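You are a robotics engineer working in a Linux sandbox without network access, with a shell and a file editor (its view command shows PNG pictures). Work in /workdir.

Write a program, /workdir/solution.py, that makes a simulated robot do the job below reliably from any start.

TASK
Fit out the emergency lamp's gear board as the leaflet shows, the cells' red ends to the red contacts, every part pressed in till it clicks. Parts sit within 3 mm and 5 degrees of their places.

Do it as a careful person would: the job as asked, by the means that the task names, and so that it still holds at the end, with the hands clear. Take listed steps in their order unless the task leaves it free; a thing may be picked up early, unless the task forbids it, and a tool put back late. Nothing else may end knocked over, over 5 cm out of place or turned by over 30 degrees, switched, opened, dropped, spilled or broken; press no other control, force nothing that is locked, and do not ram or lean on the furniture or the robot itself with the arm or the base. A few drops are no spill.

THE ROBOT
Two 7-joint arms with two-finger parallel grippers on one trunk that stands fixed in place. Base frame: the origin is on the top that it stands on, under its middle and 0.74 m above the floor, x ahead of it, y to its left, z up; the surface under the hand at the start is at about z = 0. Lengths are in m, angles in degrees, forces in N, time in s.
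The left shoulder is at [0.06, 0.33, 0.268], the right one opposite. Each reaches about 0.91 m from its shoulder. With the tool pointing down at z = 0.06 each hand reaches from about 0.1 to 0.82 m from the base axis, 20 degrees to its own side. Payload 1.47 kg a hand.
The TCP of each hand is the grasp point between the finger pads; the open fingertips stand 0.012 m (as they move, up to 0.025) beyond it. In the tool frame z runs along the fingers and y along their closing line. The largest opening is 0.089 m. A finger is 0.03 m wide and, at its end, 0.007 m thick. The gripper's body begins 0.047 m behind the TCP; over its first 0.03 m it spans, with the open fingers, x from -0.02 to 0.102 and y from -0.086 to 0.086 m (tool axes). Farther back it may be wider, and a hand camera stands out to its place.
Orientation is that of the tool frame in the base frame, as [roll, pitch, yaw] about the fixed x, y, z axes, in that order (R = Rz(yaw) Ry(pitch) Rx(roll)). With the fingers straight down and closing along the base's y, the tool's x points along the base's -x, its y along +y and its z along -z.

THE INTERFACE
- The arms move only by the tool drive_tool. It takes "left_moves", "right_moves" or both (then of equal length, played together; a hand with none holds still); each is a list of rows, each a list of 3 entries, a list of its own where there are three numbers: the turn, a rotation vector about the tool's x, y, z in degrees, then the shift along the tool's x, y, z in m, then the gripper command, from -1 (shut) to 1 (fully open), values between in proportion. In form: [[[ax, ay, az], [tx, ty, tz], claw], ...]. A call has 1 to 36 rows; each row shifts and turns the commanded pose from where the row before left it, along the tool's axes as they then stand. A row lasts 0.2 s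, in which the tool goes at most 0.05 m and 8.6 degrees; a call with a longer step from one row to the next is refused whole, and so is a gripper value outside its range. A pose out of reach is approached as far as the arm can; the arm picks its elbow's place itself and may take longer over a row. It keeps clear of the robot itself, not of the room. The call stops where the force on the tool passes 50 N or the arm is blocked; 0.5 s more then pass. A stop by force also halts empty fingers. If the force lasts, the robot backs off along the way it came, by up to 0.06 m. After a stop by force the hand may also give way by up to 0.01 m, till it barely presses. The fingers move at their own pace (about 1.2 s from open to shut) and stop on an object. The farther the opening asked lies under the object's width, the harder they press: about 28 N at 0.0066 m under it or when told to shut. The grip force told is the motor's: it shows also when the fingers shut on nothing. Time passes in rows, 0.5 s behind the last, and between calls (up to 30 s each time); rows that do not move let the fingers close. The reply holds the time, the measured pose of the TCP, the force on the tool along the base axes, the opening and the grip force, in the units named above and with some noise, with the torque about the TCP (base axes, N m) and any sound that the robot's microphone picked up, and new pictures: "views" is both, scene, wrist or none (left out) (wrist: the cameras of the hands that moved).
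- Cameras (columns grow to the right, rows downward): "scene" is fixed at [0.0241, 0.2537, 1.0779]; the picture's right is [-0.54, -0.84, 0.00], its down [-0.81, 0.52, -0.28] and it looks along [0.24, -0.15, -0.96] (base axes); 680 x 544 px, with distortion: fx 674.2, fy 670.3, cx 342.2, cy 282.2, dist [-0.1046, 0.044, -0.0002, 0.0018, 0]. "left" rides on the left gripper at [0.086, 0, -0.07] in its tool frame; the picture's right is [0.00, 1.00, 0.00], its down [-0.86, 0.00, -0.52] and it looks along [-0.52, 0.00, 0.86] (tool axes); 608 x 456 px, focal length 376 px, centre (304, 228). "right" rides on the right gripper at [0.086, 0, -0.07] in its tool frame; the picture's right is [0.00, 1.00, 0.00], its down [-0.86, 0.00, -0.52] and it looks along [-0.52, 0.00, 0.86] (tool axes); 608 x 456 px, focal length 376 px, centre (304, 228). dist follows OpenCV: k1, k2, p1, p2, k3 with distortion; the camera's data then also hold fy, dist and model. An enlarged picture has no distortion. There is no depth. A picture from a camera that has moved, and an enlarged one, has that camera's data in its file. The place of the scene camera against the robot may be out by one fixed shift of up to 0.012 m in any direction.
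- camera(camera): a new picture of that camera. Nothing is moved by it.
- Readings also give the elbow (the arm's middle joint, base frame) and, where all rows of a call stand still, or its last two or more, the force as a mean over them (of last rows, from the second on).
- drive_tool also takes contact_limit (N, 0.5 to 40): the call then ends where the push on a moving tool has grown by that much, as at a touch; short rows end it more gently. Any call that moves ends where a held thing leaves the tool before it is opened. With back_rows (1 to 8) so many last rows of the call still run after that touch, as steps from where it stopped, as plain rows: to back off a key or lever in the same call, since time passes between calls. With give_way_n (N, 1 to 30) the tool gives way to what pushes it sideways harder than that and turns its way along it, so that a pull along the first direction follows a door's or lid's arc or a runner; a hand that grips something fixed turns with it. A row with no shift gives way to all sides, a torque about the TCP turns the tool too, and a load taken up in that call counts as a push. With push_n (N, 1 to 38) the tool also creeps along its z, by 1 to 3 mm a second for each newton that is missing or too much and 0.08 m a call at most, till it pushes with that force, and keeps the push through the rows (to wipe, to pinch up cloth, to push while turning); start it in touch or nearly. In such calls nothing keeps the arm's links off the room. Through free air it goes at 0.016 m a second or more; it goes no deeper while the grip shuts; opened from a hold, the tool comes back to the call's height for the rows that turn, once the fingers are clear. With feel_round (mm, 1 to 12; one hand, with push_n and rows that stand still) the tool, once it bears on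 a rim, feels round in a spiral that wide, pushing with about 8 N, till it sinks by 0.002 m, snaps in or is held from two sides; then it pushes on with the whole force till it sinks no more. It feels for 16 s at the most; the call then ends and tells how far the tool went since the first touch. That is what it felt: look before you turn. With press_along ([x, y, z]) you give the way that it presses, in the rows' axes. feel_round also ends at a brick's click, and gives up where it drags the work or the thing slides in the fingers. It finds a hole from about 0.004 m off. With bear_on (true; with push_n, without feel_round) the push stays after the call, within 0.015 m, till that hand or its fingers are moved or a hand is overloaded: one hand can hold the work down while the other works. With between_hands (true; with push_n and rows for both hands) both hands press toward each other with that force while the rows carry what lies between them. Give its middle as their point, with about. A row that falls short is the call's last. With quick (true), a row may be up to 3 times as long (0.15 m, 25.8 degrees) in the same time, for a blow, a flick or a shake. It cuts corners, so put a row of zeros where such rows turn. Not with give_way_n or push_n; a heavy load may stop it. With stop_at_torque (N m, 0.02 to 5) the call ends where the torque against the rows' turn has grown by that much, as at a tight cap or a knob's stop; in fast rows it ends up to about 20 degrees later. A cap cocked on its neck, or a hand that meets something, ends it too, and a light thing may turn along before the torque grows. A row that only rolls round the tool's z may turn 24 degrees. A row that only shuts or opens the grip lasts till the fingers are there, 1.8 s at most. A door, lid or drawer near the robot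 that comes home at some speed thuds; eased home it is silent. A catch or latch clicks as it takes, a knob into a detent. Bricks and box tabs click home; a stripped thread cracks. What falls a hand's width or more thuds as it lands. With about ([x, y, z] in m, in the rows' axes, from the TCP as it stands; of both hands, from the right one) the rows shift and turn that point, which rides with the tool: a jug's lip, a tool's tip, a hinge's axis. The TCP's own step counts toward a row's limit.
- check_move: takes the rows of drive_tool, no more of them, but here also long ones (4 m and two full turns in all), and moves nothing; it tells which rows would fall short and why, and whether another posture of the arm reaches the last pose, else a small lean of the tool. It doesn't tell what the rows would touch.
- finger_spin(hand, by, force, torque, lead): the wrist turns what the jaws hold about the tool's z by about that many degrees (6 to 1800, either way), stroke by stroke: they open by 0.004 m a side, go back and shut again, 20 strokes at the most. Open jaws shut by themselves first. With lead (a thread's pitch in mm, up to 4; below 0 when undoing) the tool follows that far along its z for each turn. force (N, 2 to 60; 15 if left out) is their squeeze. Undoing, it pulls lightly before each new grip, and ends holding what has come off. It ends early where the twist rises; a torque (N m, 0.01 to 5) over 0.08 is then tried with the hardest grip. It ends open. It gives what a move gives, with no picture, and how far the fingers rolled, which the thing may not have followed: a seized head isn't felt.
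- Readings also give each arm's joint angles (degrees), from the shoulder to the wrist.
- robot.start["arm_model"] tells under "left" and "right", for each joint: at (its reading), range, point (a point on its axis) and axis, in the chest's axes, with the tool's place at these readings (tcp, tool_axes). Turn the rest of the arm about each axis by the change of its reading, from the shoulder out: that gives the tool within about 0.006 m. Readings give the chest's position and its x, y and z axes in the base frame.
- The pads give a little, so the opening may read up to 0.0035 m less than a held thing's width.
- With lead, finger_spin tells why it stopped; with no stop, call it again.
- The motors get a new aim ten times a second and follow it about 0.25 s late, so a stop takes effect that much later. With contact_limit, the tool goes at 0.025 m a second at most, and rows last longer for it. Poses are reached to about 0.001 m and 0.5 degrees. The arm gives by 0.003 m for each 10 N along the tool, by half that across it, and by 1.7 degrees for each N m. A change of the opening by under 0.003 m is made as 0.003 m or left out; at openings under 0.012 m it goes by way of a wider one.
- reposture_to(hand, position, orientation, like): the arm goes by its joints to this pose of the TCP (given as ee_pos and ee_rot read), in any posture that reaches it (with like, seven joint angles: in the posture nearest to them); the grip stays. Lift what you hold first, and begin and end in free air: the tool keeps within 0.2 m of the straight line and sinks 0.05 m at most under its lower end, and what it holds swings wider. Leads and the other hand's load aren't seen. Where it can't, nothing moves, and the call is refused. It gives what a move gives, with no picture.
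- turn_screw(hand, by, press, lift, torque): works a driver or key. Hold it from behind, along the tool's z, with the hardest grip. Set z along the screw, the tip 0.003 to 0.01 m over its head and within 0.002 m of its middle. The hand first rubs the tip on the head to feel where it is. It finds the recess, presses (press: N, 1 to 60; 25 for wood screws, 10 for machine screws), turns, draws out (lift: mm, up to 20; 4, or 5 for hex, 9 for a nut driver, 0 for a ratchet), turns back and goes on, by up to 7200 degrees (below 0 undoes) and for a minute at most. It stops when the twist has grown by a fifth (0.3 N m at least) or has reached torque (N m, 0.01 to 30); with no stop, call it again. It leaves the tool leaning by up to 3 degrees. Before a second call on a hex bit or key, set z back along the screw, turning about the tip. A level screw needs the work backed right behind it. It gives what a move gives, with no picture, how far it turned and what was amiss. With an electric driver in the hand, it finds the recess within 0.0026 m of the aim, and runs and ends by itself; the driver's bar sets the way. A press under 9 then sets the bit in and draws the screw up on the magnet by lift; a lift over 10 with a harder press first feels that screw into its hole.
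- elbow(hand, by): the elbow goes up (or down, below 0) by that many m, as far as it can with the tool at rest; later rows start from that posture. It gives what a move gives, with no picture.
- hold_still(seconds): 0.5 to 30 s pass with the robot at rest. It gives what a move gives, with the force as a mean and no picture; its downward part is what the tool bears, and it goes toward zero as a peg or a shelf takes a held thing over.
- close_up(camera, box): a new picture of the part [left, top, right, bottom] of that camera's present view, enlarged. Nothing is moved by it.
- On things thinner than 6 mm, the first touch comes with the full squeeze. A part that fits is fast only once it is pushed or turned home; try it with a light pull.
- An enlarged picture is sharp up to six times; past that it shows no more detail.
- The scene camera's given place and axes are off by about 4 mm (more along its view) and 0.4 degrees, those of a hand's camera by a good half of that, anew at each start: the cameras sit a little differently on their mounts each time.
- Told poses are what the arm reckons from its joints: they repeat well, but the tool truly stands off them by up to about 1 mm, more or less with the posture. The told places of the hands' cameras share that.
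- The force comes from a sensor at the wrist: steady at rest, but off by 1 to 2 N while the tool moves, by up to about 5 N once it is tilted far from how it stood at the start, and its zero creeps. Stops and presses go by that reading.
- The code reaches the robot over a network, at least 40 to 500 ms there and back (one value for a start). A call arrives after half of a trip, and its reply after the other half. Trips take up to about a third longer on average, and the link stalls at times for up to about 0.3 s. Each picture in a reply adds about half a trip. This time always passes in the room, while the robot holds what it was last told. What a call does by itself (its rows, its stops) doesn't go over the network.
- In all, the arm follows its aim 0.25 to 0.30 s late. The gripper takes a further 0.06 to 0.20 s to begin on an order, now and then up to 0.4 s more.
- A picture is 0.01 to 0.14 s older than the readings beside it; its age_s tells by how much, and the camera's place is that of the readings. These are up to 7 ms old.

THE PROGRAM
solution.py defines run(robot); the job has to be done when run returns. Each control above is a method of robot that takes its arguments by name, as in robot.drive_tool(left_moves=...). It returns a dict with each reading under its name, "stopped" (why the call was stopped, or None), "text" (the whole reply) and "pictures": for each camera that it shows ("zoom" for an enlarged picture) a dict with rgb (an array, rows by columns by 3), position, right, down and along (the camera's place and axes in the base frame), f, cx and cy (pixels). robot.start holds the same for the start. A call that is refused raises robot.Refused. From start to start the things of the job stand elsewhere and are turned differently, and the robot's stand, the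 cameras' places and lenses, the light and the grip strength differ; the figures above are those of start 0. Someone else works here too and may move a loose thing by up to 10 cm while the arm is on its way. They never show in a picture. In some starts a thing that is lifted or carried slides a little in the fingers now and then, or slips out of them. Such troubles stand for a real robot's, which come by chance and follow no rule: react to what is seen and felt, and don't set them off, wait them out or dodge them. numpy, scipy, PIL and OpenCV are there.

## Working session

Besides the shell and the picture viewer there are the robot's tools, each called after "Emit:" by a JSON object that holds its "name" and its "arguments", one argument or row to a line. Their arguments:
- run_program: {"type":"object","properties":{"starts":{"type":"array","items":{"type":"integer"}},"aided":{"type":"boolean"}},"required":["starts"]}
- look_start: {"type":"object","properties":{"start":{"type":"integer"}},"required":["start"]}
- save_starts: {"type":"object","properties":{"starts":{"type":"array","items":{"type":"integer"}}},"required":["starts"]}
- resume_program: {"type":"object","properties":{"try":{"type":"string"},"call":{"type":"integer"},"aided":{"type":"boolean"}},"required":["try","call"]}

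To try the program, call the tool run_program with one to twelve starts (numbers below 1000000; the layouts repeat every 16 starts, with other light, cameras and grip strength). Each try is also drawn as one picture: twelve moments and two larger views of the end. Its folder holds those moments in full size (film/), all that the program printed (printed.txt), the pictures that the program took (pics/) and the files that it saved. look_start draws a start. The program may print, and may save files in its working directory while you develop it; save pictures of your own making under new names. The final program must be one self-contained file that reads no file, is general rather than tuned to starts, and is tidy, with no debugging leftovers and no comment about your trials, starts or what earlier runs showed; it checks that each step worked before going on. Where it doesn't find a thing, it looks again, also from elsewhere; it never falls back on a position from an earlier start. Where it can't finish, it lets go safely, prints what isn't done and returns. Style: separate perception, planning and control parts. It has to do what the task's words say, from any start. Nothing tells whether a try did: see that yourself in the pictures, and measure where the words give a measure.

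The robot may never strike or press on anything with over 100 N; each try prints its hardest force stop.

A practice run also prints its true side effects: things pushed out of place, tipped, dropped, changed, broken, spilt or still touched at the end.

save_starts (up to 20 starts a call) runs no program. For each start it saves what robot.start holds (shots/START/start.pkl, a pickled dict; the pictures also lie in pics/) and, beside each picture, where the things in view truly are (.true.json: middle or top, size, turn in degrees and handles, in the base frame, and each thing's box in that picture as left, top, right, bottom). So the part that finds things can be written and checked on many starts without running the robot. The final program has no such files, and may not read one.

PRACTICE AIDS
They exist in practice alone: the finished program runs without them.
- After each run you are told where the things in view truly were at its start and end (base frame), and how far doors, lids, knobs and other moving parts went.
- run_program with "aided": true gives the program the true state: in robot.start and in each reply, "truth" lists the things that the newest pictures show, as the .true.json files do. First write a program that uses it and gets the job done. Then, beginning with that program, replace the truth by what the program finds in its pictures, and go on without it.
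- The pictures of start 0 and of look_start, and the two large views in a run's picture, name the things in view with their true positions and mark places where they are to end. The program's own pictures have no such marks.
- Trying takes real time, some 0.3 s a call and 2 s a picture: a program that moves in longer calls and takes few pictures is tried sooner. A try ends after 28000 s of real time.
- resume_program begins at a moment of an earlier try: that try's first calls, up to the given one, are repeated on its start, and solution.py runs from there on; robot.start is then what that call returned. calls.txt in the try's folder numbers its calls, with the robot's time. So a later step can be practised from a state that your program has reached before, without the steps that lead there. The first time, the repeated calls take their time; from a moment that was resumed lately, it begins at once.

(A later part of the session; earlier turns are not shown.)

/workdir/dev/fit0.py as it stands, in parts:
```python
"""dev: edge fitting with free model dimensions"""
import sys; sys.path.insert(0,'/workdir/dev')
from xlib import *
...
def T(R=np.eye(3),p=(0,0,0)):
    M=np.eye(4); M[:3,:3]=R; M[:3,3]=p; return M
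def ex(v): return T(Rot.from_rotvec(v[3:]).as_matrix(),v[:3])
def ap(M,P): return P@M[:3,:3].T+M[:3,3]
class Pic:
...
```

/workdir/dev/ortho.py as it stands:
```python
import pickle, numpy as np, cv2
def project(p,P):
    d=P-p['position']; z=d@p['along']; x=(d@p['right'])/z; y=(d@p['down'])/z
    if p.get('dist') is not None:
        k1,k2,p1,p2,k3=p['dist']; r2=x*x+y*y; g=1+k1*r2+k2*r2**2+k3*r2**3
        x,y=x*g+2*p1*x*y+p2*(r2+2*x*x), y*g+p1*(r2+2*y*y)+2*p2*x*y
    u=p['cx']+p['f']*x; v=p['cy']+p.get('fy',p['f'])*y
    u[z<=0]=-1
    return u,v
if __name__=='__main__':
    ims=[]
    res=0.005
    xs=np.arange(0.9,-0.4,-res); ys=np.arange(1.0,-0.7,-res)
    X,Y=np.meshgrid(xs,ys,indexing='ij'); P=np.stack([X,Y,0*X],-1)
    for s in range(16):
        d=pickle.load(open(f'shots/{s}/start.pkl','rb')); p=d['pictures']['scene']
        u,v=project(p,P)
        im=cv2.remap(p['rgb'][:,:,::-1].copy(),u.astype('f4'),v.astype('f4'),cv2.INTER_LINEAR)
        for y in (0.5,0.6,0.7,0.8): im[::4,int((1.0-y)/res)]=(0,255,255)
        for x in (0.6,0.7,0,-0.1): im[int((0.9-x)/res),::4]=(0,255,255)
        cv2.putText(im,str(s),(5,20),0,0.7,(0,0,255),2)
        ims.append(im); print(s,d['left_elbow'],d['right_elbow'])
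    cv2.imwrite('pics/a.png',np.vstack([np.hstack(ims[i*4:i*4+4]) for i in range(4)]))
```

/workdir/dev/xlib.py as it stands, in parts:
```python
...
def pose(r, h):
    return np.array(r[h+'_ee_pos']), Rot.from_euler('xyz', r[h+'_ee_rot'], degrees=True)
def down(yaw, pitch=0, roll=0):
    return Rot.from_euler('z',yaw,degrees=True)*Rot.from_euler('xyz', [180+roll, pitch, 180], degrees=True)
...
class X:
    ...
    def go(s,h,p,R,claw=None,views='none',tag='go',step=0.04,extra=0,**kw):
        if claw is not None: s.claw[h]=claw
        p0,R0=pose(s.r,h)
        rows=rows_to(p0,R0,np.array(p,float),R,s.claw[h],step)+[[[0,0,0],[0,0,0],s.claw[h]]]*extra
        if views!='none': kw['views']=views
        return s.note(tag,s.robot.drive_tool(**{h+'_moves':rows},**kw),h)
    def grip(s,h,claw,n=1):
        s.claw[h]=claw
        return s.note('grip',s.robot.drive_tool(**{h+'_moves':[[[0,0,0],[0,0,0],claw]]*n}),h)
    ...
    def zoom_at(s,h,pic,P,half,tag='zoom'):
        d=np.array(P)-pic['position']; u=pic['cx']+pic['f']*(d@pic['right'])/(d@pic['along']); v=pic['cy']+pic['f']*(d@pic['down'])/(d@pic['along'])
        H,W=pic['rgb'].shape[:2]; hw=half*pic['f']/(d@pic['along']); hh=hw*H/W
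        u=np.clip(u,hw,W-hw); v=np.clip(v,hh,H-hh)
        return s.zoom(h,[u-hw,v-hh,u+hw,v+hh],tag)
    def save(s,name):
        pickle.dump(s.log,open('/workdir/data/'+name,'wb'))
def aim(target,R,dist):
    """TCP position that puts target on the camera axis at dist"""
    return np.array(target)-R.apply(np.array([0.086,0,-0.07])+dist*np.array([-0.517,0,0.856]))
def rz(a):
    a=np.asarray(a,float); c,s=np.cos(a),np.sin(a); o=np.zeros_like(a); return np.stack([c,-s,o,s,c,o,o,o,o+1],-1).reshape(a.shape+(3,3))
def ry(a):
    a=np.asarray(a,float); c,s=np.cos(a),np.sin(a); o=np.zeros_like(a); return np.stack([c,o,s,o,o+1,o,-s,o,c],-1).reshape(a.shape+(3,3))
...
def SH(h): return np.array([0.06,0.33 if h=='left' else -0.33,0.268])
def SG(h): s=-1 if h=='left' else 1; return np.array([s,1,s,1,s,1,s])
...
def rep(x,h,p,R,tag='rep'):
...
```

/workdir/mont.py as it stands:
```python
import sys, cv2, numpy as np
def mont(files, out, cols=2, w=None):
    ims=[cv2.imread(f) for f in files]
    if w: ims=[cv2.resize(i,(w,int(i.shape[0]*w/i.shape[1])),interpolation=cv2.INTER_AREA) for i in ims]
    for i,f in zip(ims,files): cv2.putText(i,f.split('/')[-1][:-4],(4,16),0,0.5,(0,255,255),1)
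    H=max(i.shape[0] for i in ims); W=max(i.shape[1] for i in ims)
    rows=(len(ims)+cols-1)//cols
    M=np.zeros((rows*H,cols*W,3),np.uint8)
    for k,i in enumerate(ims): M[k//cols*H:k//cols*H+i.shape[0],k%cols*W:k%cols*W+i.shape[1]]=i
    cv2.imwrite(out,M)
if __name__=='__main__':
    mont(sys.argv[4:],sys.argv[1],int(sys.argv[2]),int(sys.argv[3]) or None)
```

View /workdir/pics/a.png

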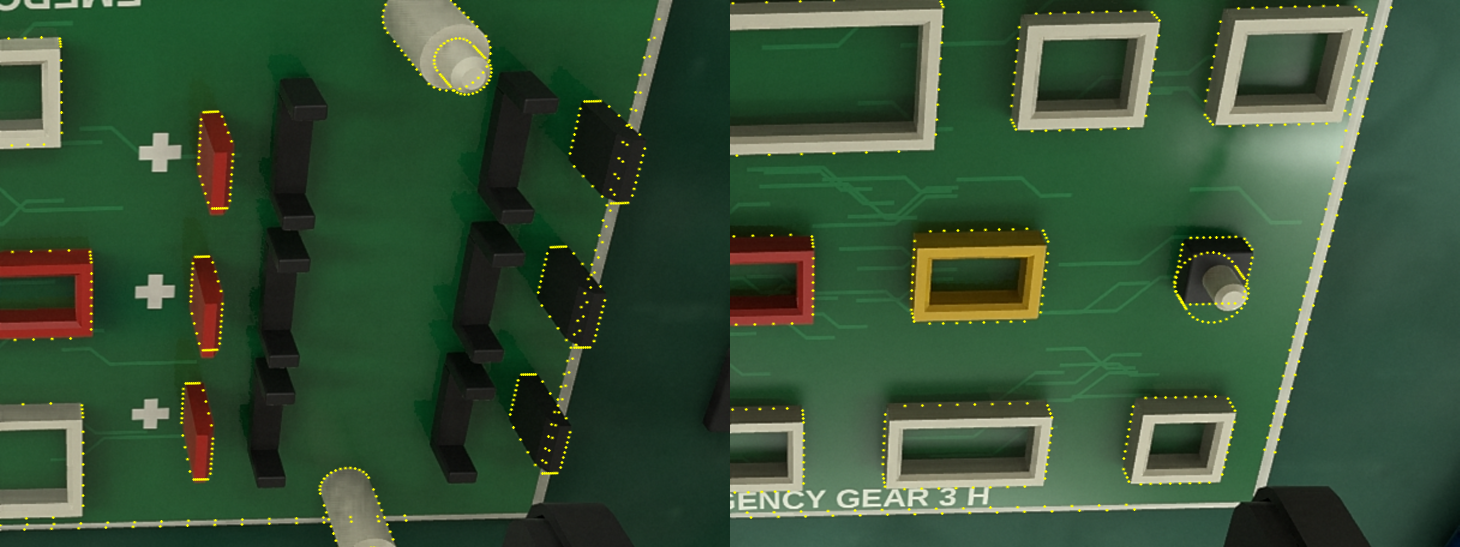

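```bash
cd /workdir/dev; cat > he.py <<'EOF'
from fit0 import *
L=pickle.load(open('/workdir/data/board4.pkl','rb'))
pics=[Pic(list(r['pictures'].values())[0],r,h) for t,h,r in L if r.get('pictures')]
Ms,D,names=pickle.load(open('/workdir/data/boardfit.pkl','rb'))
B=T(rz(np.radians(-89.3)),[0.341,0.061,0])
ks=[k for k in range(len(pics)) if pics[k].f<400]
Q=np.array([[x,y,0.012] for x in(-.1,.1) for y in(-.05,.05)])
def f(v):
    return np.concatenate([(ap(pics[k].pose@ex(v[:6]),(1+v[12])*ap(Ms[k],Q))-ap(B@ex(v[6:12]),Q*(1+v[12]))).ravel() for k in ks])*1000
r=least_squares(f,np.zeros(13)); print('handeye',r.x[:3]*1000,np.degrees(r.x[3:6]),'board',r.x[6:9]*1000,np.degrees(r.x[9:12]),'scale',r.x[12])
print(r.fun.reshape(-1,4,3).mean(1).round(2).T)
print(np.sqrt(np.diag(np.linalg.inv(r.jac.T@r.jac)))*0.3*1000)
print(np.linalg.inv(pics[0].tool)@pics[0].pose@ex(r.x[:6]))
for n,d in zip(names,D): print(n,(d*1000*(1+r.x[12])).round(2),end='; ')
EOF
python3 he.py; cd ..; cat > solution.py <<'EOF'
import sys; sys.path.insert(0,'/workdir/dev')
from xlib import *
def claw(w): return w/0.0444-1
def run(robot):
    x=X(robot)
    tr={}
    for t in robot.start['truth']: tr.setdefault(t['name'],t)
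    rep(x,'left',[0.30,0.22,0.25],down(90))
    rep(x,'right',[0.33,-0.24,0.2],down(0))
    def show(h,t,other=None):
        c=np.array(t['centre']); yaw=t['yaw']; size=t['size']
        w=size[1]
        if t['name']=='cell clamp bar': yaw+=90; w=size[0]
        yaw=(yaw+90)%180-90 if h=='left' else (yaw+180)%180-180+180
        R=down(yaw)
        z=t['foot_top_z'][0]+{'cell clamp bar':0.0025,'test button cap':0.004,'battery cell':0.004}.get(t['name'],0.011)+0.0255
        if rep(x,h,[c[0],c[1],z+0.07],R) is None: return
        x.grip(h,claw(w+0.016))
        pic=x.pic(h,t['name']+':above'); x.zoom_at(h,pic,c,max(size)/2+0.02,t['name']+':abovez')
        x.go(h,[c[0],c[1],z],R,extra=1)
        x.zoom_at(h,x.pic(h,t['name']+':at'),c,max(size)/2+0.02,t['name']+':atz')
        x.grip(h,-1)
        x.go(h,[c[0],c[1],z+0.07],R,extra=1)
        x.zoom_at(h,x.pic(h,t['name']+':held'),c+[0,0,0.07],max(size)/2+0.02,t['name']+':heldz')
        p=np.array([0.33,-0.1 if h=='right' else 0.2,0.3])
        if rep(x,h,p,down(20 if h=='right' else -20)) is not None:
            o='left' if h=='right' else 'right'
            x.zoom_at(o,x.pic(o,t['name']+':side'),p+[0,0,-0.02],max(size)/2+0.025,t['name']+':sidez')
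            rep(x,h,[c[0],c[1],z+0.07],R)
        x.go(h,[c[0],c[1],z+0.0005],R,extra=1)
        x.grip(h,claw(w+0.016))
        x.go(h,[c[0],c[1],z+0.07],R)
    R=down(-90,70); 
    rep(x,'left',aim([0.33,-0.1,0.28],R,0.3),R)
    for n in ('charger module','plug-in relay','mains fuse','medium terminal block'): show('right',tr[n])
    x.save('parts4.pkl')
EOF
```

```text
handeye [ 1.5488 -0.3873  1.0889] [ 0.1136 -0.2312  0.3216] board [-0.5581  1.3044  2.5436] [ 0.1443 -0.0645  0.5787] scale -0.013651421568794276
[[ 0.01 -0.08 -0.16 -0.    0.38  0.04  0.06  0.05 -0.27 -0.09  0.06]
 [-0.07  0.29 -0.1   0.06  0.08  0.07  0.07 -0.4  -0.11  0.09  0.01]
 [ 0.19 -0.21  0.12  0.05  0.1   0.03 -0.15 -0.01 -0.07  0.03 -0.08]]
[0.2552 0.1762 1.2796 0.5836 0.9926 2.1372 0.0473 0.0469 0.2022 0.9287 0.4624 2.2485 5.093 ]
[[-0.0078 -0.8563 -0.5164  0.0846]
 [ 1.     -0.0068 -0.004   0.0024]
 [-0.0001 -0.5164  0.8563 -0.0693]
 [ 0.      0.      0.      1.    ]]
pcb [ -0.37  -0.01 238.06 129.15   8.37]; chg [11.75 43.41 55.76 27.41 14.44]; r1 [66.27 43.41 23.36 20.36 14.47]; r2 [102.59  43.38  23.33  20.35  14.52]; fr [-0.31  0.27 34.92 17.38 14.22]; fy [50.47  0.   25.25 18.04 14.58]; tm [  1.66 -43.85  27.55  18.56  14.31]; tw [ 51.13 -43.86  35.01  18.48  14.39]; tn [ 97.53 -43.47  19.84  19.19  14.41]; btn [97.57 -0.01 11.78 12.03 14.24]; c0 [-40.01  31.33   3.83  12.08  25.72]; c1 [-40.44  -0.05   3.57  12.05  24.08]; c2 [-40.45 -31.42   3.5   12.22  24.15]; k0 [-111.79   31.31    3.9    12.1    26.47]; k1 [-111.8    -0.      3.92   12.14   26.44]; k2 [-111.78  -31.32    3.9    12.1    26.46]; p0 [-76.08  55.56  11.45  10.85  31.3 ]; p1 [-76.09 -55.59  11.43  10.85  31.25]; pin0 [-76.02  55.66   6.57   5.92  39.1 ]; pin1 [-76.   -55.64   6.63   5.92  38.98]; stem [95.03 -0.02 12.06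  5.92 20.92]; plate [  0.41  -0.02 244.34 136.9    5.75]; 
```

Emit:
{"name": "run_program", "arguments": {
  "starts": [4],
  "aided": true
}}

```text
start 4: the program ran to its end; ended at 112 s after 75 calls; force stops 0; side effects: pressed on wallx- with the arm or base; picture: runs/007_start4/film.png
truly, at the start (base frame, m): gear board middle [0.341, 0.061, 0.022], turned -89.0 degrees; charger module middle [0.335, -0.299, 0.019], turned -102.0 degrees; plug-in relay middle [0.359, -0.186, 0.019], turned -101.0 degrees; plug-in relay middle [0.261, -0.308, 0.019], turned -104.0 degrees; mains fuse middle [0.291, -0.178, 0.016], turned -100.0 degrees; battery fuse middle [0.21, -0.234, 0.016], turned -105.0 degrees; narrow terminal block middle [0.194, -0.296, 0.015], turned -98.0 degrees; medium terminal block middle [0.275, -0.244, 0.015], turned -107.0 degrees; wide terminal block middle [0.223, -0.163, 0.015], turned -97.0 degrees; battery cell middle [0.158, 0.038, 0.009], turned 90.0 degrees; battery cell middle [0.463, 0.267, 0.009], turned 9.0 degrees; battery cell middle [0.461, 0.426, 0.009], turned 19.0 degrees; cell clamp bar middle [0.271, 0.375, 0.005], turned -61.0 degrees; test button cap middle [0.146, 0.313, 0.007], turned 6.0 degrees; leaflet middle [0.594, -0.074, 0.133], turned -90.0 degrees; component tray middle [0.276, -0.24, 0.006], turned -102.0 degrees
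truly, at the end (base frame, m): gear board middle [0.341, 0.061, 0.022], turned -89.0 degrees; charger module middle [0.343, -0.229, 0.019], turned -100.0 degrees; plug-in relay middle [0.359, -0.186, 0.019], turned -101.0 degrees; plug-in relay middle [0.261, -0.308, 0.019], turned -104.0 degrees; mains fuse middle [0.291, -0.178, 0.016], turned -100.0 degrees; battery fuse middle [0.21, -0.234, 0.016], turned -105.0 degrees; narrow terminal block middle [0.194, -0.296, 0.015], turned -98.0 degrees; medium terminal block middle [0.275, -0.243, 0.015], turned -107.0 degrees; wide terminal block middle [0.223, -0.163, 0.015], turned -97.0 degrees; battery cell middle [0.158, 0.038, 0.009], turned 90.0 degrees; battery cell middle [0.461, 0.426, 0.009], turned 19.0 degrees; cell clamp bar middle [0.271, 0.375, 0.005], turned -61.0 degrees; test button cap middle [0.146, 0.313, 0.007], turned 6.0 degrees; component tray middle [0.276, -0.24, 0.006], turned -102.0 degrees; cell rack middle [0.31, 0.265, 0.005], turned -90.0 degrees; leaflet middle [0.594, -0.074, 0.133], turned -90.0 degrees
nts allow a turn about the tool's z of": [90.0, -360.0], 'hardest press of base, trunk or arm so far': '182 N', 'stops so far': 1}
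go right 91.9 [0.2745, -0.2444, 0.0411] [-180.0, -0.1, -106.9] F [-0.1, 0.3, -0.3] w 0.0327 0.0 q [22.1, -23.8, -0.4, 176.6, -0.5, 27.3, 129.1] None {"right joints allow a turn about the tool's z of": [60.0, -350.0], 'hardest press of base, trunk or arm so far': '182 N', 'stops so far': 1}
grip right 93.8 [0.2744, -0.2444, 0.041] [-180.0, -0.1, -106.9] F [0.0, 0.3, -0.2] w 0.0158 27.7 q [22.1, -23.8, -0.4, 176.7, -0.6, 27.2, 129.1] None {"right joints allow a turn about the tool's z of": [60.0, -350.0], 'hardest press of base, trunk or arm so far': '182 N', 'stops so far': 1}
go right 95.0 [0.2751, -0.2438, 0.1102] [180.0, 0.2, -107.2] F [0.0, 0.2, -0.8] w 0.0158 28.4 q [22.7, -41.4, -1.2, 172.3, -0.8, 49.0, 129.5] None {"right joints allow a turn about the tool's z of": [90.0, -360.0], 'hardest press of base, trunk or arm so far': '182 N', 'stops so far': 1}
  want [ 0.33 -0.1   0.3 ] [  39.2  -24.2    1.1  128.6    0.4   75.6 -160. ] dq 290.0 dt 6.9
rep right 101.9 [0.3301, -0.0998, 0.2996] [180.0, 0.1, -160.1] F [0.1, 0.3, -0.5] w 0.0158 28.1 q [40.0, -24.3, 0.4, 128.7, 0.1, 75.4, -159.7] None {'hardest press of base, trunk or arm so far': '182 N', 'stops so far': 1}
  want [ 0.275  -0.244   0.1105] [ 22.1 -41.4  -0.3 172.2  -0.3  49.2 129. ] dq 289.0 dt 6.9
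rep right 108.8 [0.2746, -0.2443, 0.1105] [179.9, 0.2, -107.0] F [0.0, 0.2, -0.5] w 0.0158 27.9 q [21.1, -41.5, 0.5, 172.3, 0.7, 49.2, 128.0] None {'hardest press of base, trunk or arm so far': '182 N', 'stops so far': 1}
go right 110.0 [0.2748, -0.2442, 0.041] [-179.9, -0.2, -106.9] F [0.0, 0.1, -0.5] w 0.0158 27.8 q [20.5, -23.7, 2.0, 176.5, 1.2, 27.2, 128.2] None {"right joints allow a turn about the tool's z of": [60.0, -350.0], 'hardest press of base, trunk or arm so far': '182 N', 'stops so far': 1}
grip right 111.3 [0.2747, -0.2442, 0.041] [-179.9, -0.2, -106.9] F [0.1, 0.1, -0.4] w 0.032 0.1 q [20.5, -23.7, 2.0, 176.5, 1.2, 27.2, 128.1] None {"right joints allow a turn about the tool's z of": [60.0, -350.0], 'hardest press of base, trunk or arm so far': '182 N', 'stops so far': 1}
go right 112.3 [0.275, -0.2437, 0.1105] [-179.8, -0.1, -107.0] F [0.2, 0.2, -0.2] w 0.032 0.0 q [21.2, -41.3, 1.1, 172.2, 0.6, 49.0, 128.5] None {"right joints allow a turn about the tool's z of": [90.0, -350.0], 'hardest press of base, trunk or arm so far': '182 N', 'stops so far': 1}
```

```bash
cd /workdir; cut -c1-260 runs/007_start4/printed.txt | sed 's/"[a-z]* joints allow[^]]*\]//' | head -16; python3 -c "
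import pickle
L=pickle.load(open('data/parts4.pkl','rb'))
for t,h,r in L:
    if r.get('truth'):
        for o in r['truth']:
            if o['name']=='charger module': print(t,r['time_s'],o['centre'])
" | head -8; ls runs/007_start4/pics | grep png | tr '\n' ' '
```

```text
  want [0.3  0.22 0.25] [ 25.3 -43.3  -0.5 149.3  -0.4  73.9 -65. ] dq 90.0 dt 2.6
rep left 2.6 [0.2997, 0.2202, 0.2503] [-179.8, 0.0, -90.1] F [-0.1, 0.3, -0.1] w 0.0888 0.1 q [25.4, -43.5, -0.6, 149.5, -0.5, 73.9, -65.0] None {}
  want [ 0.33 -0.24  0.2 ] [  17.6  -36.3    0.7  153.6    0.5   62.7 -162. ] dq 74.0 dt 2.3
rep right 4.9 [0.3303, -0.2395, 0.1993] [-179.9, 0.1, -180.0] F [0.1, 0.1, -0.2] w 0.0888 0.1 q [17.5, -36.3, 1.0, 153.8, 0.5, 62.4, -161.9] None {}
  want [0.33   0.0992 0.279 ] [ 75.3 -75.1 -67.2 166.1   0.4  28.8 108. ] dq 173.0 dt 3.9
rep left 8.8 [0.3453, 0.1632, 0.2941] [134.7, 4.1, 15.0] F [-0.7, 1.4, 1.0] w 0.0888 0.2 q [55.5, -62.2, -41.1, 158.3, 0.5, 46.8, 40.0] stopped (left hand): the arm was blocked (forearm on something outside); the commanded pose is now the measured one {'the le
  want [ 0.335  -0.299   0.1105] [  5.7 -28.2   0.8 164.4   0.6  43.8 108. ] dq 270.0 dt 6.1
rep right 14.9 [0.3349, -0.2991, 0.1103] [179.9, 0.2, -101.9] F [0.1, -0.1, -0.1] w 0.0888 0.0 q [3.6, -28.2, 3.0, 164.4, 2.4, 43.9, 106.4] None {'hardest press of base, trunk or arm so far': '182 N', 'stops so far': 1}
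grip right 16.6 [0.335, -0.2991, 0.1103] [179.9, 0.2, -101.9] F [0.1, 0.1, -0.1] w 0.0396 0.0 q [3.6, -28.2, 3.0, 164.4, 2.4, 43.8, 106.4] None {, 'hardest press of base, trunk or arm so far': '
go right 18.2 [0.3347, -0.2995, 0.0407] [-179.9, -0.2, -101.8] F [0.0, -0.1, -0.1] w 0.0396 0.1 q [2.6, -13.0, 4.4, 168.0, 1.8, 24.9, 107.1] None {, 'hardest press of base, trunk or arm so far':
grip right 20.3 [0.3346, -0.2995, 0.0407] [-179.8, -0.2, -102.1] F [0.1, 0.1, 0.0] w 0.0 22.1 q [2.6, -13.0, 4.5, 168.0, 1.8, 24.9, 107.4] None {, 'hardest press of base, trunk or arm so far': '
go right 21.6 [0.3357, -0.2984, 0.1111] [179.9, -0.1, -102.1] F [0.1, -0.2, -0.1] w 0.0 22.4 q [4.7, -28.0, 2.2, 164.1, 1.3, 44.0, 107.7] None {, 'hardest press of base, trunk or arm so far': '1
  want [ 0.33 -0.1   0.3 ] [  39.2  -24.2    1.1  128.6    0.4   75.6 -160. ] dq 268.0 dt 6.4
rep right 28.0 [0.3302, -0.0997, 0.3003] [179.9, -0.1, -160.0] F [0.0, -0.2, -0.2] w 0.0 22.6 q [40.1, -24.1, 0.2, 128.4, 0.2, 75.8, -159.8] None {'hardest press of base, trunk or arm so far': '182 N', 'stops so far': 1}
  want [ 0.335  -0.299   0.1105] [  5.7 -28.2   0.8 164.4   0.6  43.8 108. ] dq 268.0 dt 6.5
rep right 34.5 [0.3347, -0.2994, 0.11] [179.9, 0.1, -102.0] F [-0.1, 0.1, -0.2] w 0.0 22.3 q [4.1, -28.1, 2.4, 164.4, 1.9, 43.8, 106.8] None {'hardest press of base, trunk or arm so far': '182 N', 'stops so far': 1}
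rep 2.6 [0.335, -0.299, 0.019]
rep 4.9 [0.335, -0.299, 0.019]
rep 8.8 [0.335, -0.299, 0.019]
rep 14.9 [0.335, -0.299, 0.019]
grip 16.6 [0.335, -0.299, 0.019]
charger module:above 16.6 [0.335, -0.299, 0.019]
charger module:abovez 16.6 [0.335, -0.299, 0.019]
go 18.2 [0.343, -0.229, 0.019]
000_left.png 000_right.png 000_scene.png 008_right.png 009_zoom.png 011_right.png 012_zoom.png 016_right.png 017_zoom.png 020_left.png 021_zoom.png 030_right.png 031_zoom.png 033_right.png 034_zoom.png 038_right.png 039_zoom.png 042_left.png 043_zoom.png 052_right.png 053_zoom.png 055_right.png 056_zoom.png 059_right.png 060_zoom.png 064_left.png 065_zoom.png 074_right.png 075_zoom.png 077_right.png 078_zoom.png 081_right.png 082_zoom.png 086_left.png 087_zoom.png 
```

```bash
cd /workdir; P=runs/007_start4/pics; python3 mont.py pics/a.png 4 380 $P/009_zoom.png $P/011_right.png $P/016_right.png $P/020_left.png $P/031_zoom.png $P/034_zoom.png $P/038_right.png $P/039_zoom.png $P/053_zoom.png $P/056_zoom.png $P/059_right.png $P/060_zoom.png $P/075_zoom.png $P/078_zoom.png $P/081_right.png $P/082_zoom.png
```

```text
(no output)
```

View /workdir/pics/a.png

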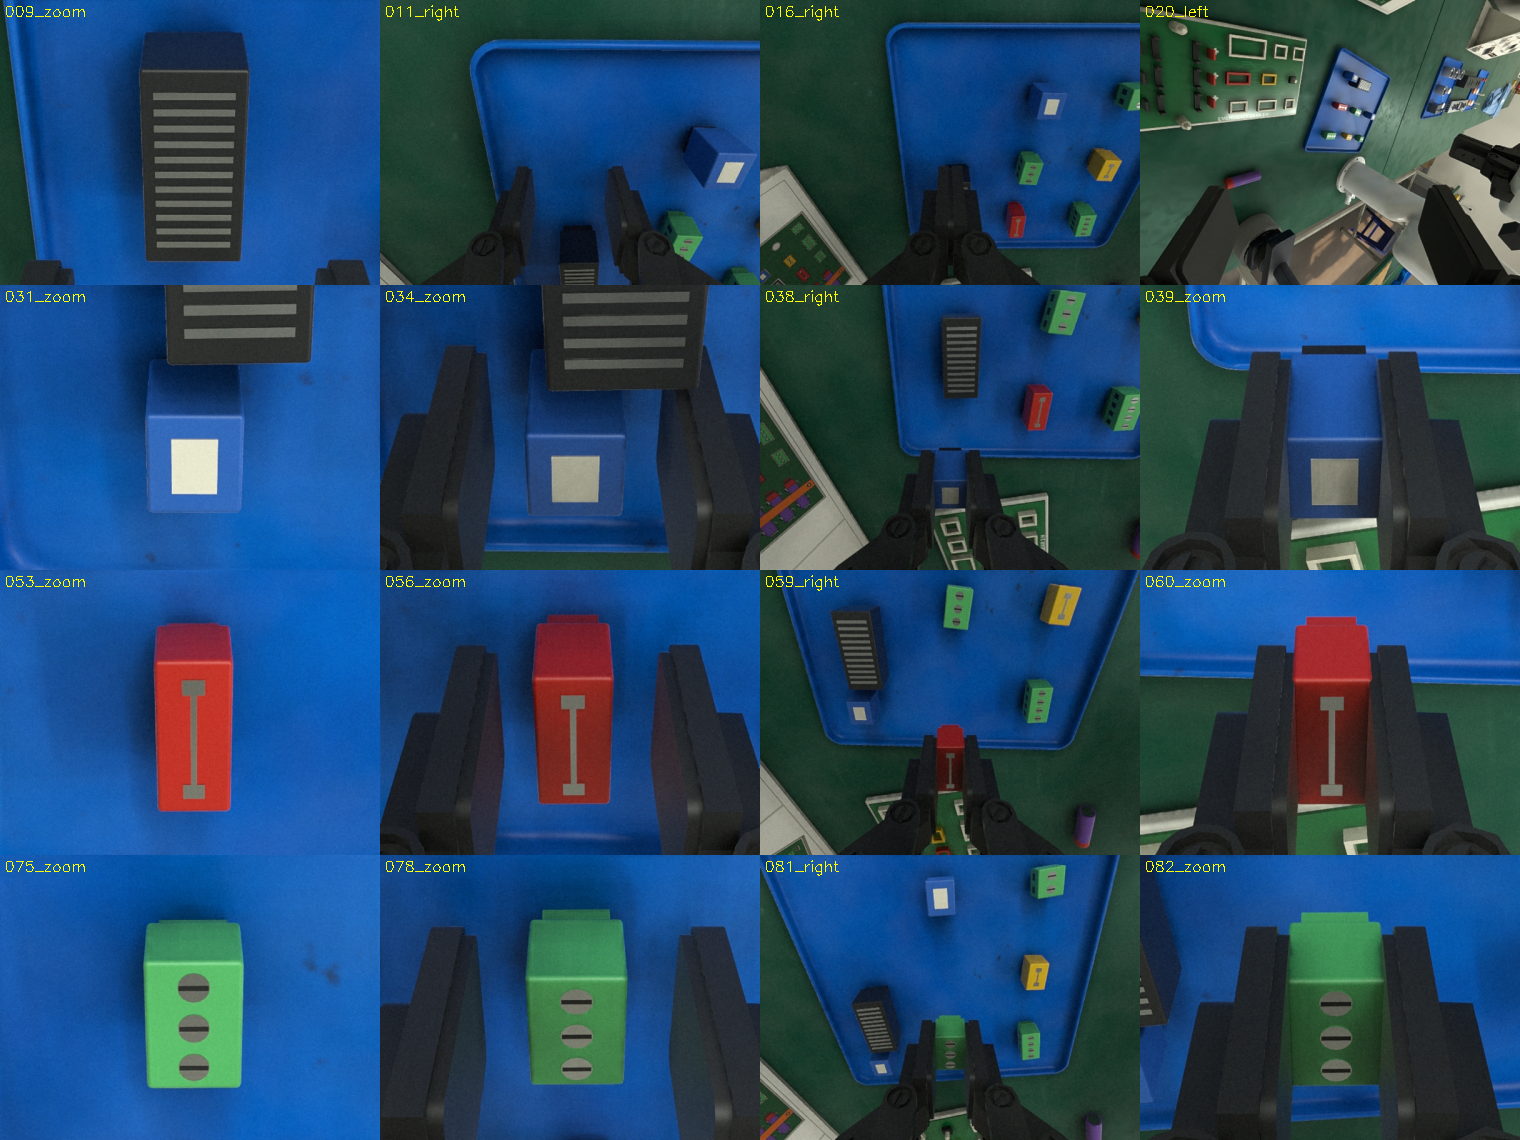

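```bash
cd /workdir/dev; cat > arm_ov.py <<'EOF'
from fit0 import *
from ortho import project
def frames(h,q):
    t=np.radians(q)*SG(h); F0=T(p=SH(h)); F1=F0@T(rz(t[0])); F2=F1@T(ry(t[1])); F3=F2@T(rz(t[2])); F4=F3@T(ry(t[3]),U); F5=F4@T(rz(t[4]),F); F6=F5@T(ry(t[5])); F7=F6@T(rz(t[6]+np.pi),Wv)
    return [F0,F1,F2,F3,F4,F5,F6,F7]
CAP=[(0,(0,0,-.268),(0,0,-.05),.05),(1,(0,-.01,0),(0,0.0,0),.055),(2,(0,.0,0),(0,.07,0),.05),(2,(0,.07,0),(0,.06,.08),.045),(2,(0,.05,.1),(0,0,.19),.05),
(3,(0,0,.19),(.0525,0,.293),.05),(4,(0,0,0),(0,.065,0),.048),(4,(0,.06,0),(-.0775,0.03,.08),.045),(4,(-.0775,0.03,.08),(-.0775,0,.17),.045),(5,(0,0,-.17),(0,0,-.1),.042),(5,(0,0,-.1),(0,.05,0),.04),(6,(0,0,0),(-.076,0,0),.042),(6,(-.076,0,0),(-.076,0,.1),.042),
(7,(0,0,-.14),(0,0,-.09),.045),(7,(0.086,0,-.08),(0.086,0,-.08),.02),(7,(0,-.06,-.05),(0,.06,-.05),.025)]
ims=[]
for s in map(int,sys.argv[1:]):
    d=pickle.load(open(f'/workdir/shots/{s}/start.pkl','rb')); p=d['pictures']['scene']; im=p['rgb'][:,:,::-1].copy()
    def ball(P,r,col):
        u,v=project(p,P); z=(P-p['position'])@p['along']
        for a,b,c in zip(u,v,z):
            if c>0.1 and abs(a)<2000 and abs(b)<2000: cv2.circle(im,(int(a),int(b)),int(r*p['f']/c),col,1,cv2.LINE_AA)
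    for h in('left','right'):
        Fs=frames(h,d[h+'_joint angles'])
        for k,a,b,r in CAP: ball(ap(Fs[k],np.linspace(a,b,2)),r,[(0,0,255),(0,255,255),(255,0,0),(0,160,0),(255,0,255),(0,128,255),(255,255,0),(0,0,0)][k])
    ball(np.array([[0,0,0],[0,0,.05]]),.047,(0,255,0));ball(np.array([[-.05,0,z] for z in(.1,.2,.4,.6,.8)]),.02,(0,255,255)); ball(np.array([[.04,0,.1]]),.01,(0,0,255))
    ims.append(im)
cv2.imwrite('/workdir/pics/a.png',np.vstack([np.hstack(ims[:2]),np.hstack(ims[2:])]))
EOF
python3 arm_ov.py 14 12 11 15
```

```text
(no output)
```

View /workdir/pics/a.png

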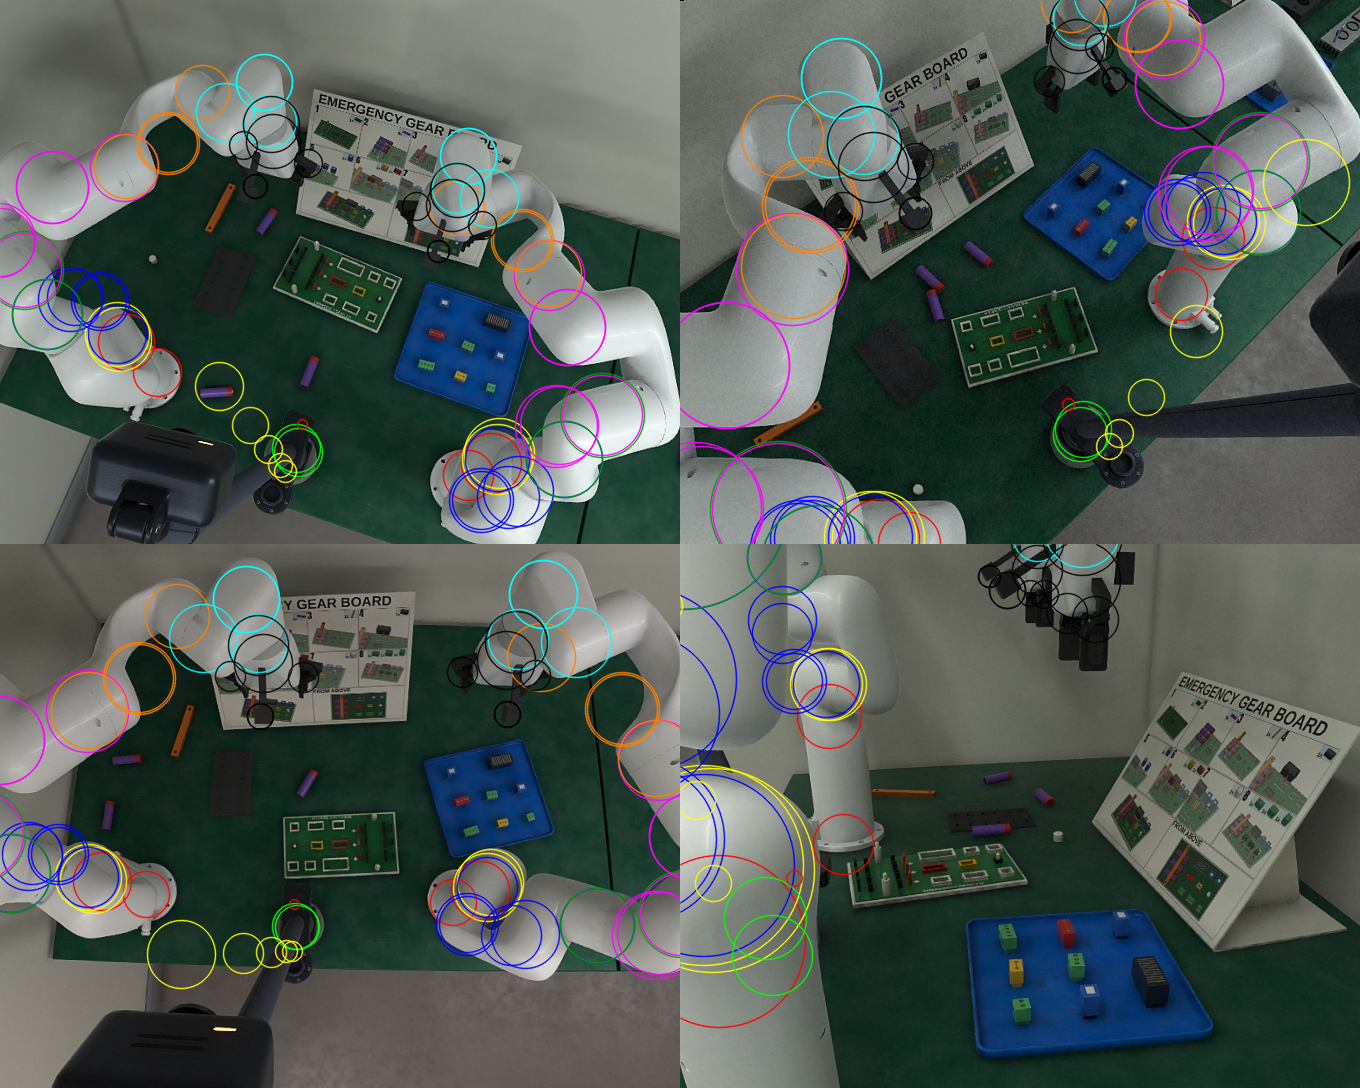

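Emit:
{"name": "save_starts", "arguments": {
  "starts": [16,17,18,19,20,21,22,23,24,25,26,27,28,29,30,31,32,33,34,35]
}}

```text
shots/16: start.pkl, pics/000_scene.true.json, pics/000_right.true.json, pics/000_left.true.json
shots/17: start.pkl, pics/000_scene.true.json, pics/000_right.true.json, pics/000_left.true.json
shots/18: start.pkl, pics/000_scene.true.json, pics/000_right.true.json, pics/000_left.true.json
shots/19: start.pkl, pics/000_scene.true.json, pics/000_right.true.json, pics/000_left.true.json
shots/20: start.pkl, pics/000_scene.true.json, pics/000_right.true.json, pics/000_left.true.json
shots/21: start.pkl, pics/000_scene.true.json, pics/000_right.true.json, pics/000_left.true.json
shots/22: start.pkl, pics/000_scene.true.json, pics/000_right.true.json, pics/000_left.true.json
shots/23: start.pkl, pics/000_scene.true.json, pics/000_right.true.json, pics/000_left.true.json
shots/24: start.pkl, pics/000_scene.true.json, pics/000_right.true.json, pics/000_left.true.json
shots/25: start.pkl, pics/000_scene.true.json, pics/000_right.true.json, pics/000_left.true.json
shots/26: start.pkl, pics/000_scene.true.json, pics/000_right.true.json, pics/000_left.true.json
shots/27: start.pkl, pics/000_scene.true.json, pics/000_right.true.json, pics/000_left.true.json
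shots/28: start.pkl, pics/000_scene.true.json, pics/000_right.true.json, pics/000_left.true.json
shots/29: start.pkl, pics/000_scene.true.json, pics/000_right.true.json, pics/000_left.true.json
shots/30: start.pkl, pics/000_scene.true.json, pics/000_right.true.json, pics/000_left.true.json
shots/31: start.pkl, pics/000_scene.true.json, pics/000_right.true.json, pics/000_left.true.json
shots/32: start.pkl, pics/000_scene.true.json, pics/000_right.true.json, pics/000_left.true.json
shots/33: start.pkl, pics/000_scene.true.json, pics/000_right.true.json, pics/000_left.true.json
shots/34: start.pkl, pics/000_scene.true.json, pics/000_right.true.json, pics/000_left.true.json
shots/35: start.pkl, pics/000_scene.true.json, pics/000_right.true.json, pics/000_left.true.json
```

```bash
cd /workdir/dev; cat > cols.py <<'EOF'
from fit0 import *
from ortho import project
import json, collections
C=collections.defaultdict(list); ims=[]
off={'charger module':[(0,0.0105,.015)],'plug-in relay':[(0,0,.015),(0,-.0085,0.003)],'mains fuse':[(0,.004,.0115)],'battery fuse':[(0,.004,.0115)],'wide terminal block':[(0,.0055,.011)],'battery cell':[(-.01,0,.005),(.028,0,.005)],'cell clamp bar':[(0,0,.0045)],'test button cap':[(0,0,.007)],'cell rack':[(0,0,0)],'component tray':[(.03,.03,0)],'gear board':[(-.078,0,-.011),(.03,.02,-.011)],'leaflet':[(-.2,-.09,-.122),(0,-.12,-.133)]}
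for s in range(36):
    d=pickle.load(open(f'/workdir/shots/{s}/start.pkl','rb'))
    for c,p in d['pictures'].items():
        if c!='scene' and s>=16: ims.append(cv2.resize(p['rgb'][:,:,::-1],(190,142),interpolation=cv2.INTER_AREA))
        for t in json.load(open(f'/workdir/shots/{s}/pics/000_{c}.true.json'))['things']:
            for k,o in enumerate(off.get(t['name'],[])):
                P=np.array(t['centre'])+rz(np.radians(t['yaw']))@o; u,v=project(p,P[None]); H,W=p['rgb'].shape[:2]
                if 2<u[0]<W-2 and 2<v[0]<H-2: C[t['name']+str(k)].append(p['rgb'][int(v[0]),int(u[0])])
for k,v in C.items():
    v=np.array(v,np.uint8); hsv=cv2.cvtColor(v[None].astype('f4')/255,cv2.COLOR_RGB2HSV)[0]
    print(f'{k:22s}',len(v),np.median(v,0),'H',np.percentile(hsv[:,0],[10,50,90]).round(),'S',np.percentile(hsv[:,1],[10,50,90]).round(2),'V',(np.percentile(hsv[:,2],[10,50,90])*255).round())
cv2.imwrite('/workdir/pics/a.png',np.vstack([np.hstack(ims[i*8:i*8+8]) for i in range(5)]))
EOF
python3 cols.py
```

```text
gear board0            47 [20. 61. 32.] H [133. 138. 142.] S [0.52 0.67 0.72] V [49. 61. 81.]
gear board1            50 [27. 72. 39.] H [ 87. 137. 142.] S [0.11 0.64 0.74] V [ 56.  73. 127.]
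charger module0        63 [38. 50. 71.] H [ 60. 195. 216.] S [0.04 0.28 0.89] V [ 42.  76. 108.]
plug-in relay0         107 [ 39.  72. 127.] H [ 59. 215. 219.] S [0.07 0.61 0.93] V [ 91. 127. 197.]
plug-in relay1         107 [ 17.  57. 114.] H [213. 216. 219.] S [0.4  0.84 0.9 ] V [ 91. 114. 153.]
mains fuse0            45 [105.  47.  58.] H [  2. 214. 350.] S [0.48 0.71 0.88] V [ 88. 114. 149.]
battery fuse0          37 [75. 75. 71.] H [ 44.  72. 214.] S [0.36 0.74 0.88] V [ 75. 125. 153.]
wide terminal block0   36 [37.  79.5 79. ] H [126. 170. 214.] S [0.41 0.55 0.96] V [ 78. 102. 127.]
battery cell0          176 [ 71.5  50.  101. ] H [158. 265. 271.] S [0.4  0.52 0.55] V [ 31. 101. 135.]
battery cell1          179 [96. 37. 32.] H [  2.   7. 292.] S [0.37 0.69 0.8 ] V [ 32. 103. 156.]
cell clamp bar0        48 [126.   66.5  25. ] H [ 24.  26. 144.] S [0.4  0.81 0.85] V [ 37. 126. 164.]
test button cap0       40 [40.  55.5 44.5] H [ 53. 139. 154.] S [0.05 0.26 0.59] V [ 32.  56. 164.]
leaflet0               81 [139. 139. 129.] H [ 42.  65. 144.] S [0.05 0.09 0.19] V [ 61. 140. 165.]
leaflet1               99 [23. 48. 37.] H [145. 154. 158.] S [0.45 0.54 0.63] V [39. 48. 66.]
cell rack0             31 [32. 32. 32.] H [ 20. 150. 240.] S [0.02 0.06 0.09] V [28. 33. 45.]
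component tray0        29 [ 13.  56. 118.] H [214. 215. 217.] S [0.79 0.89 0.93] V [103. 118. 146.]
```

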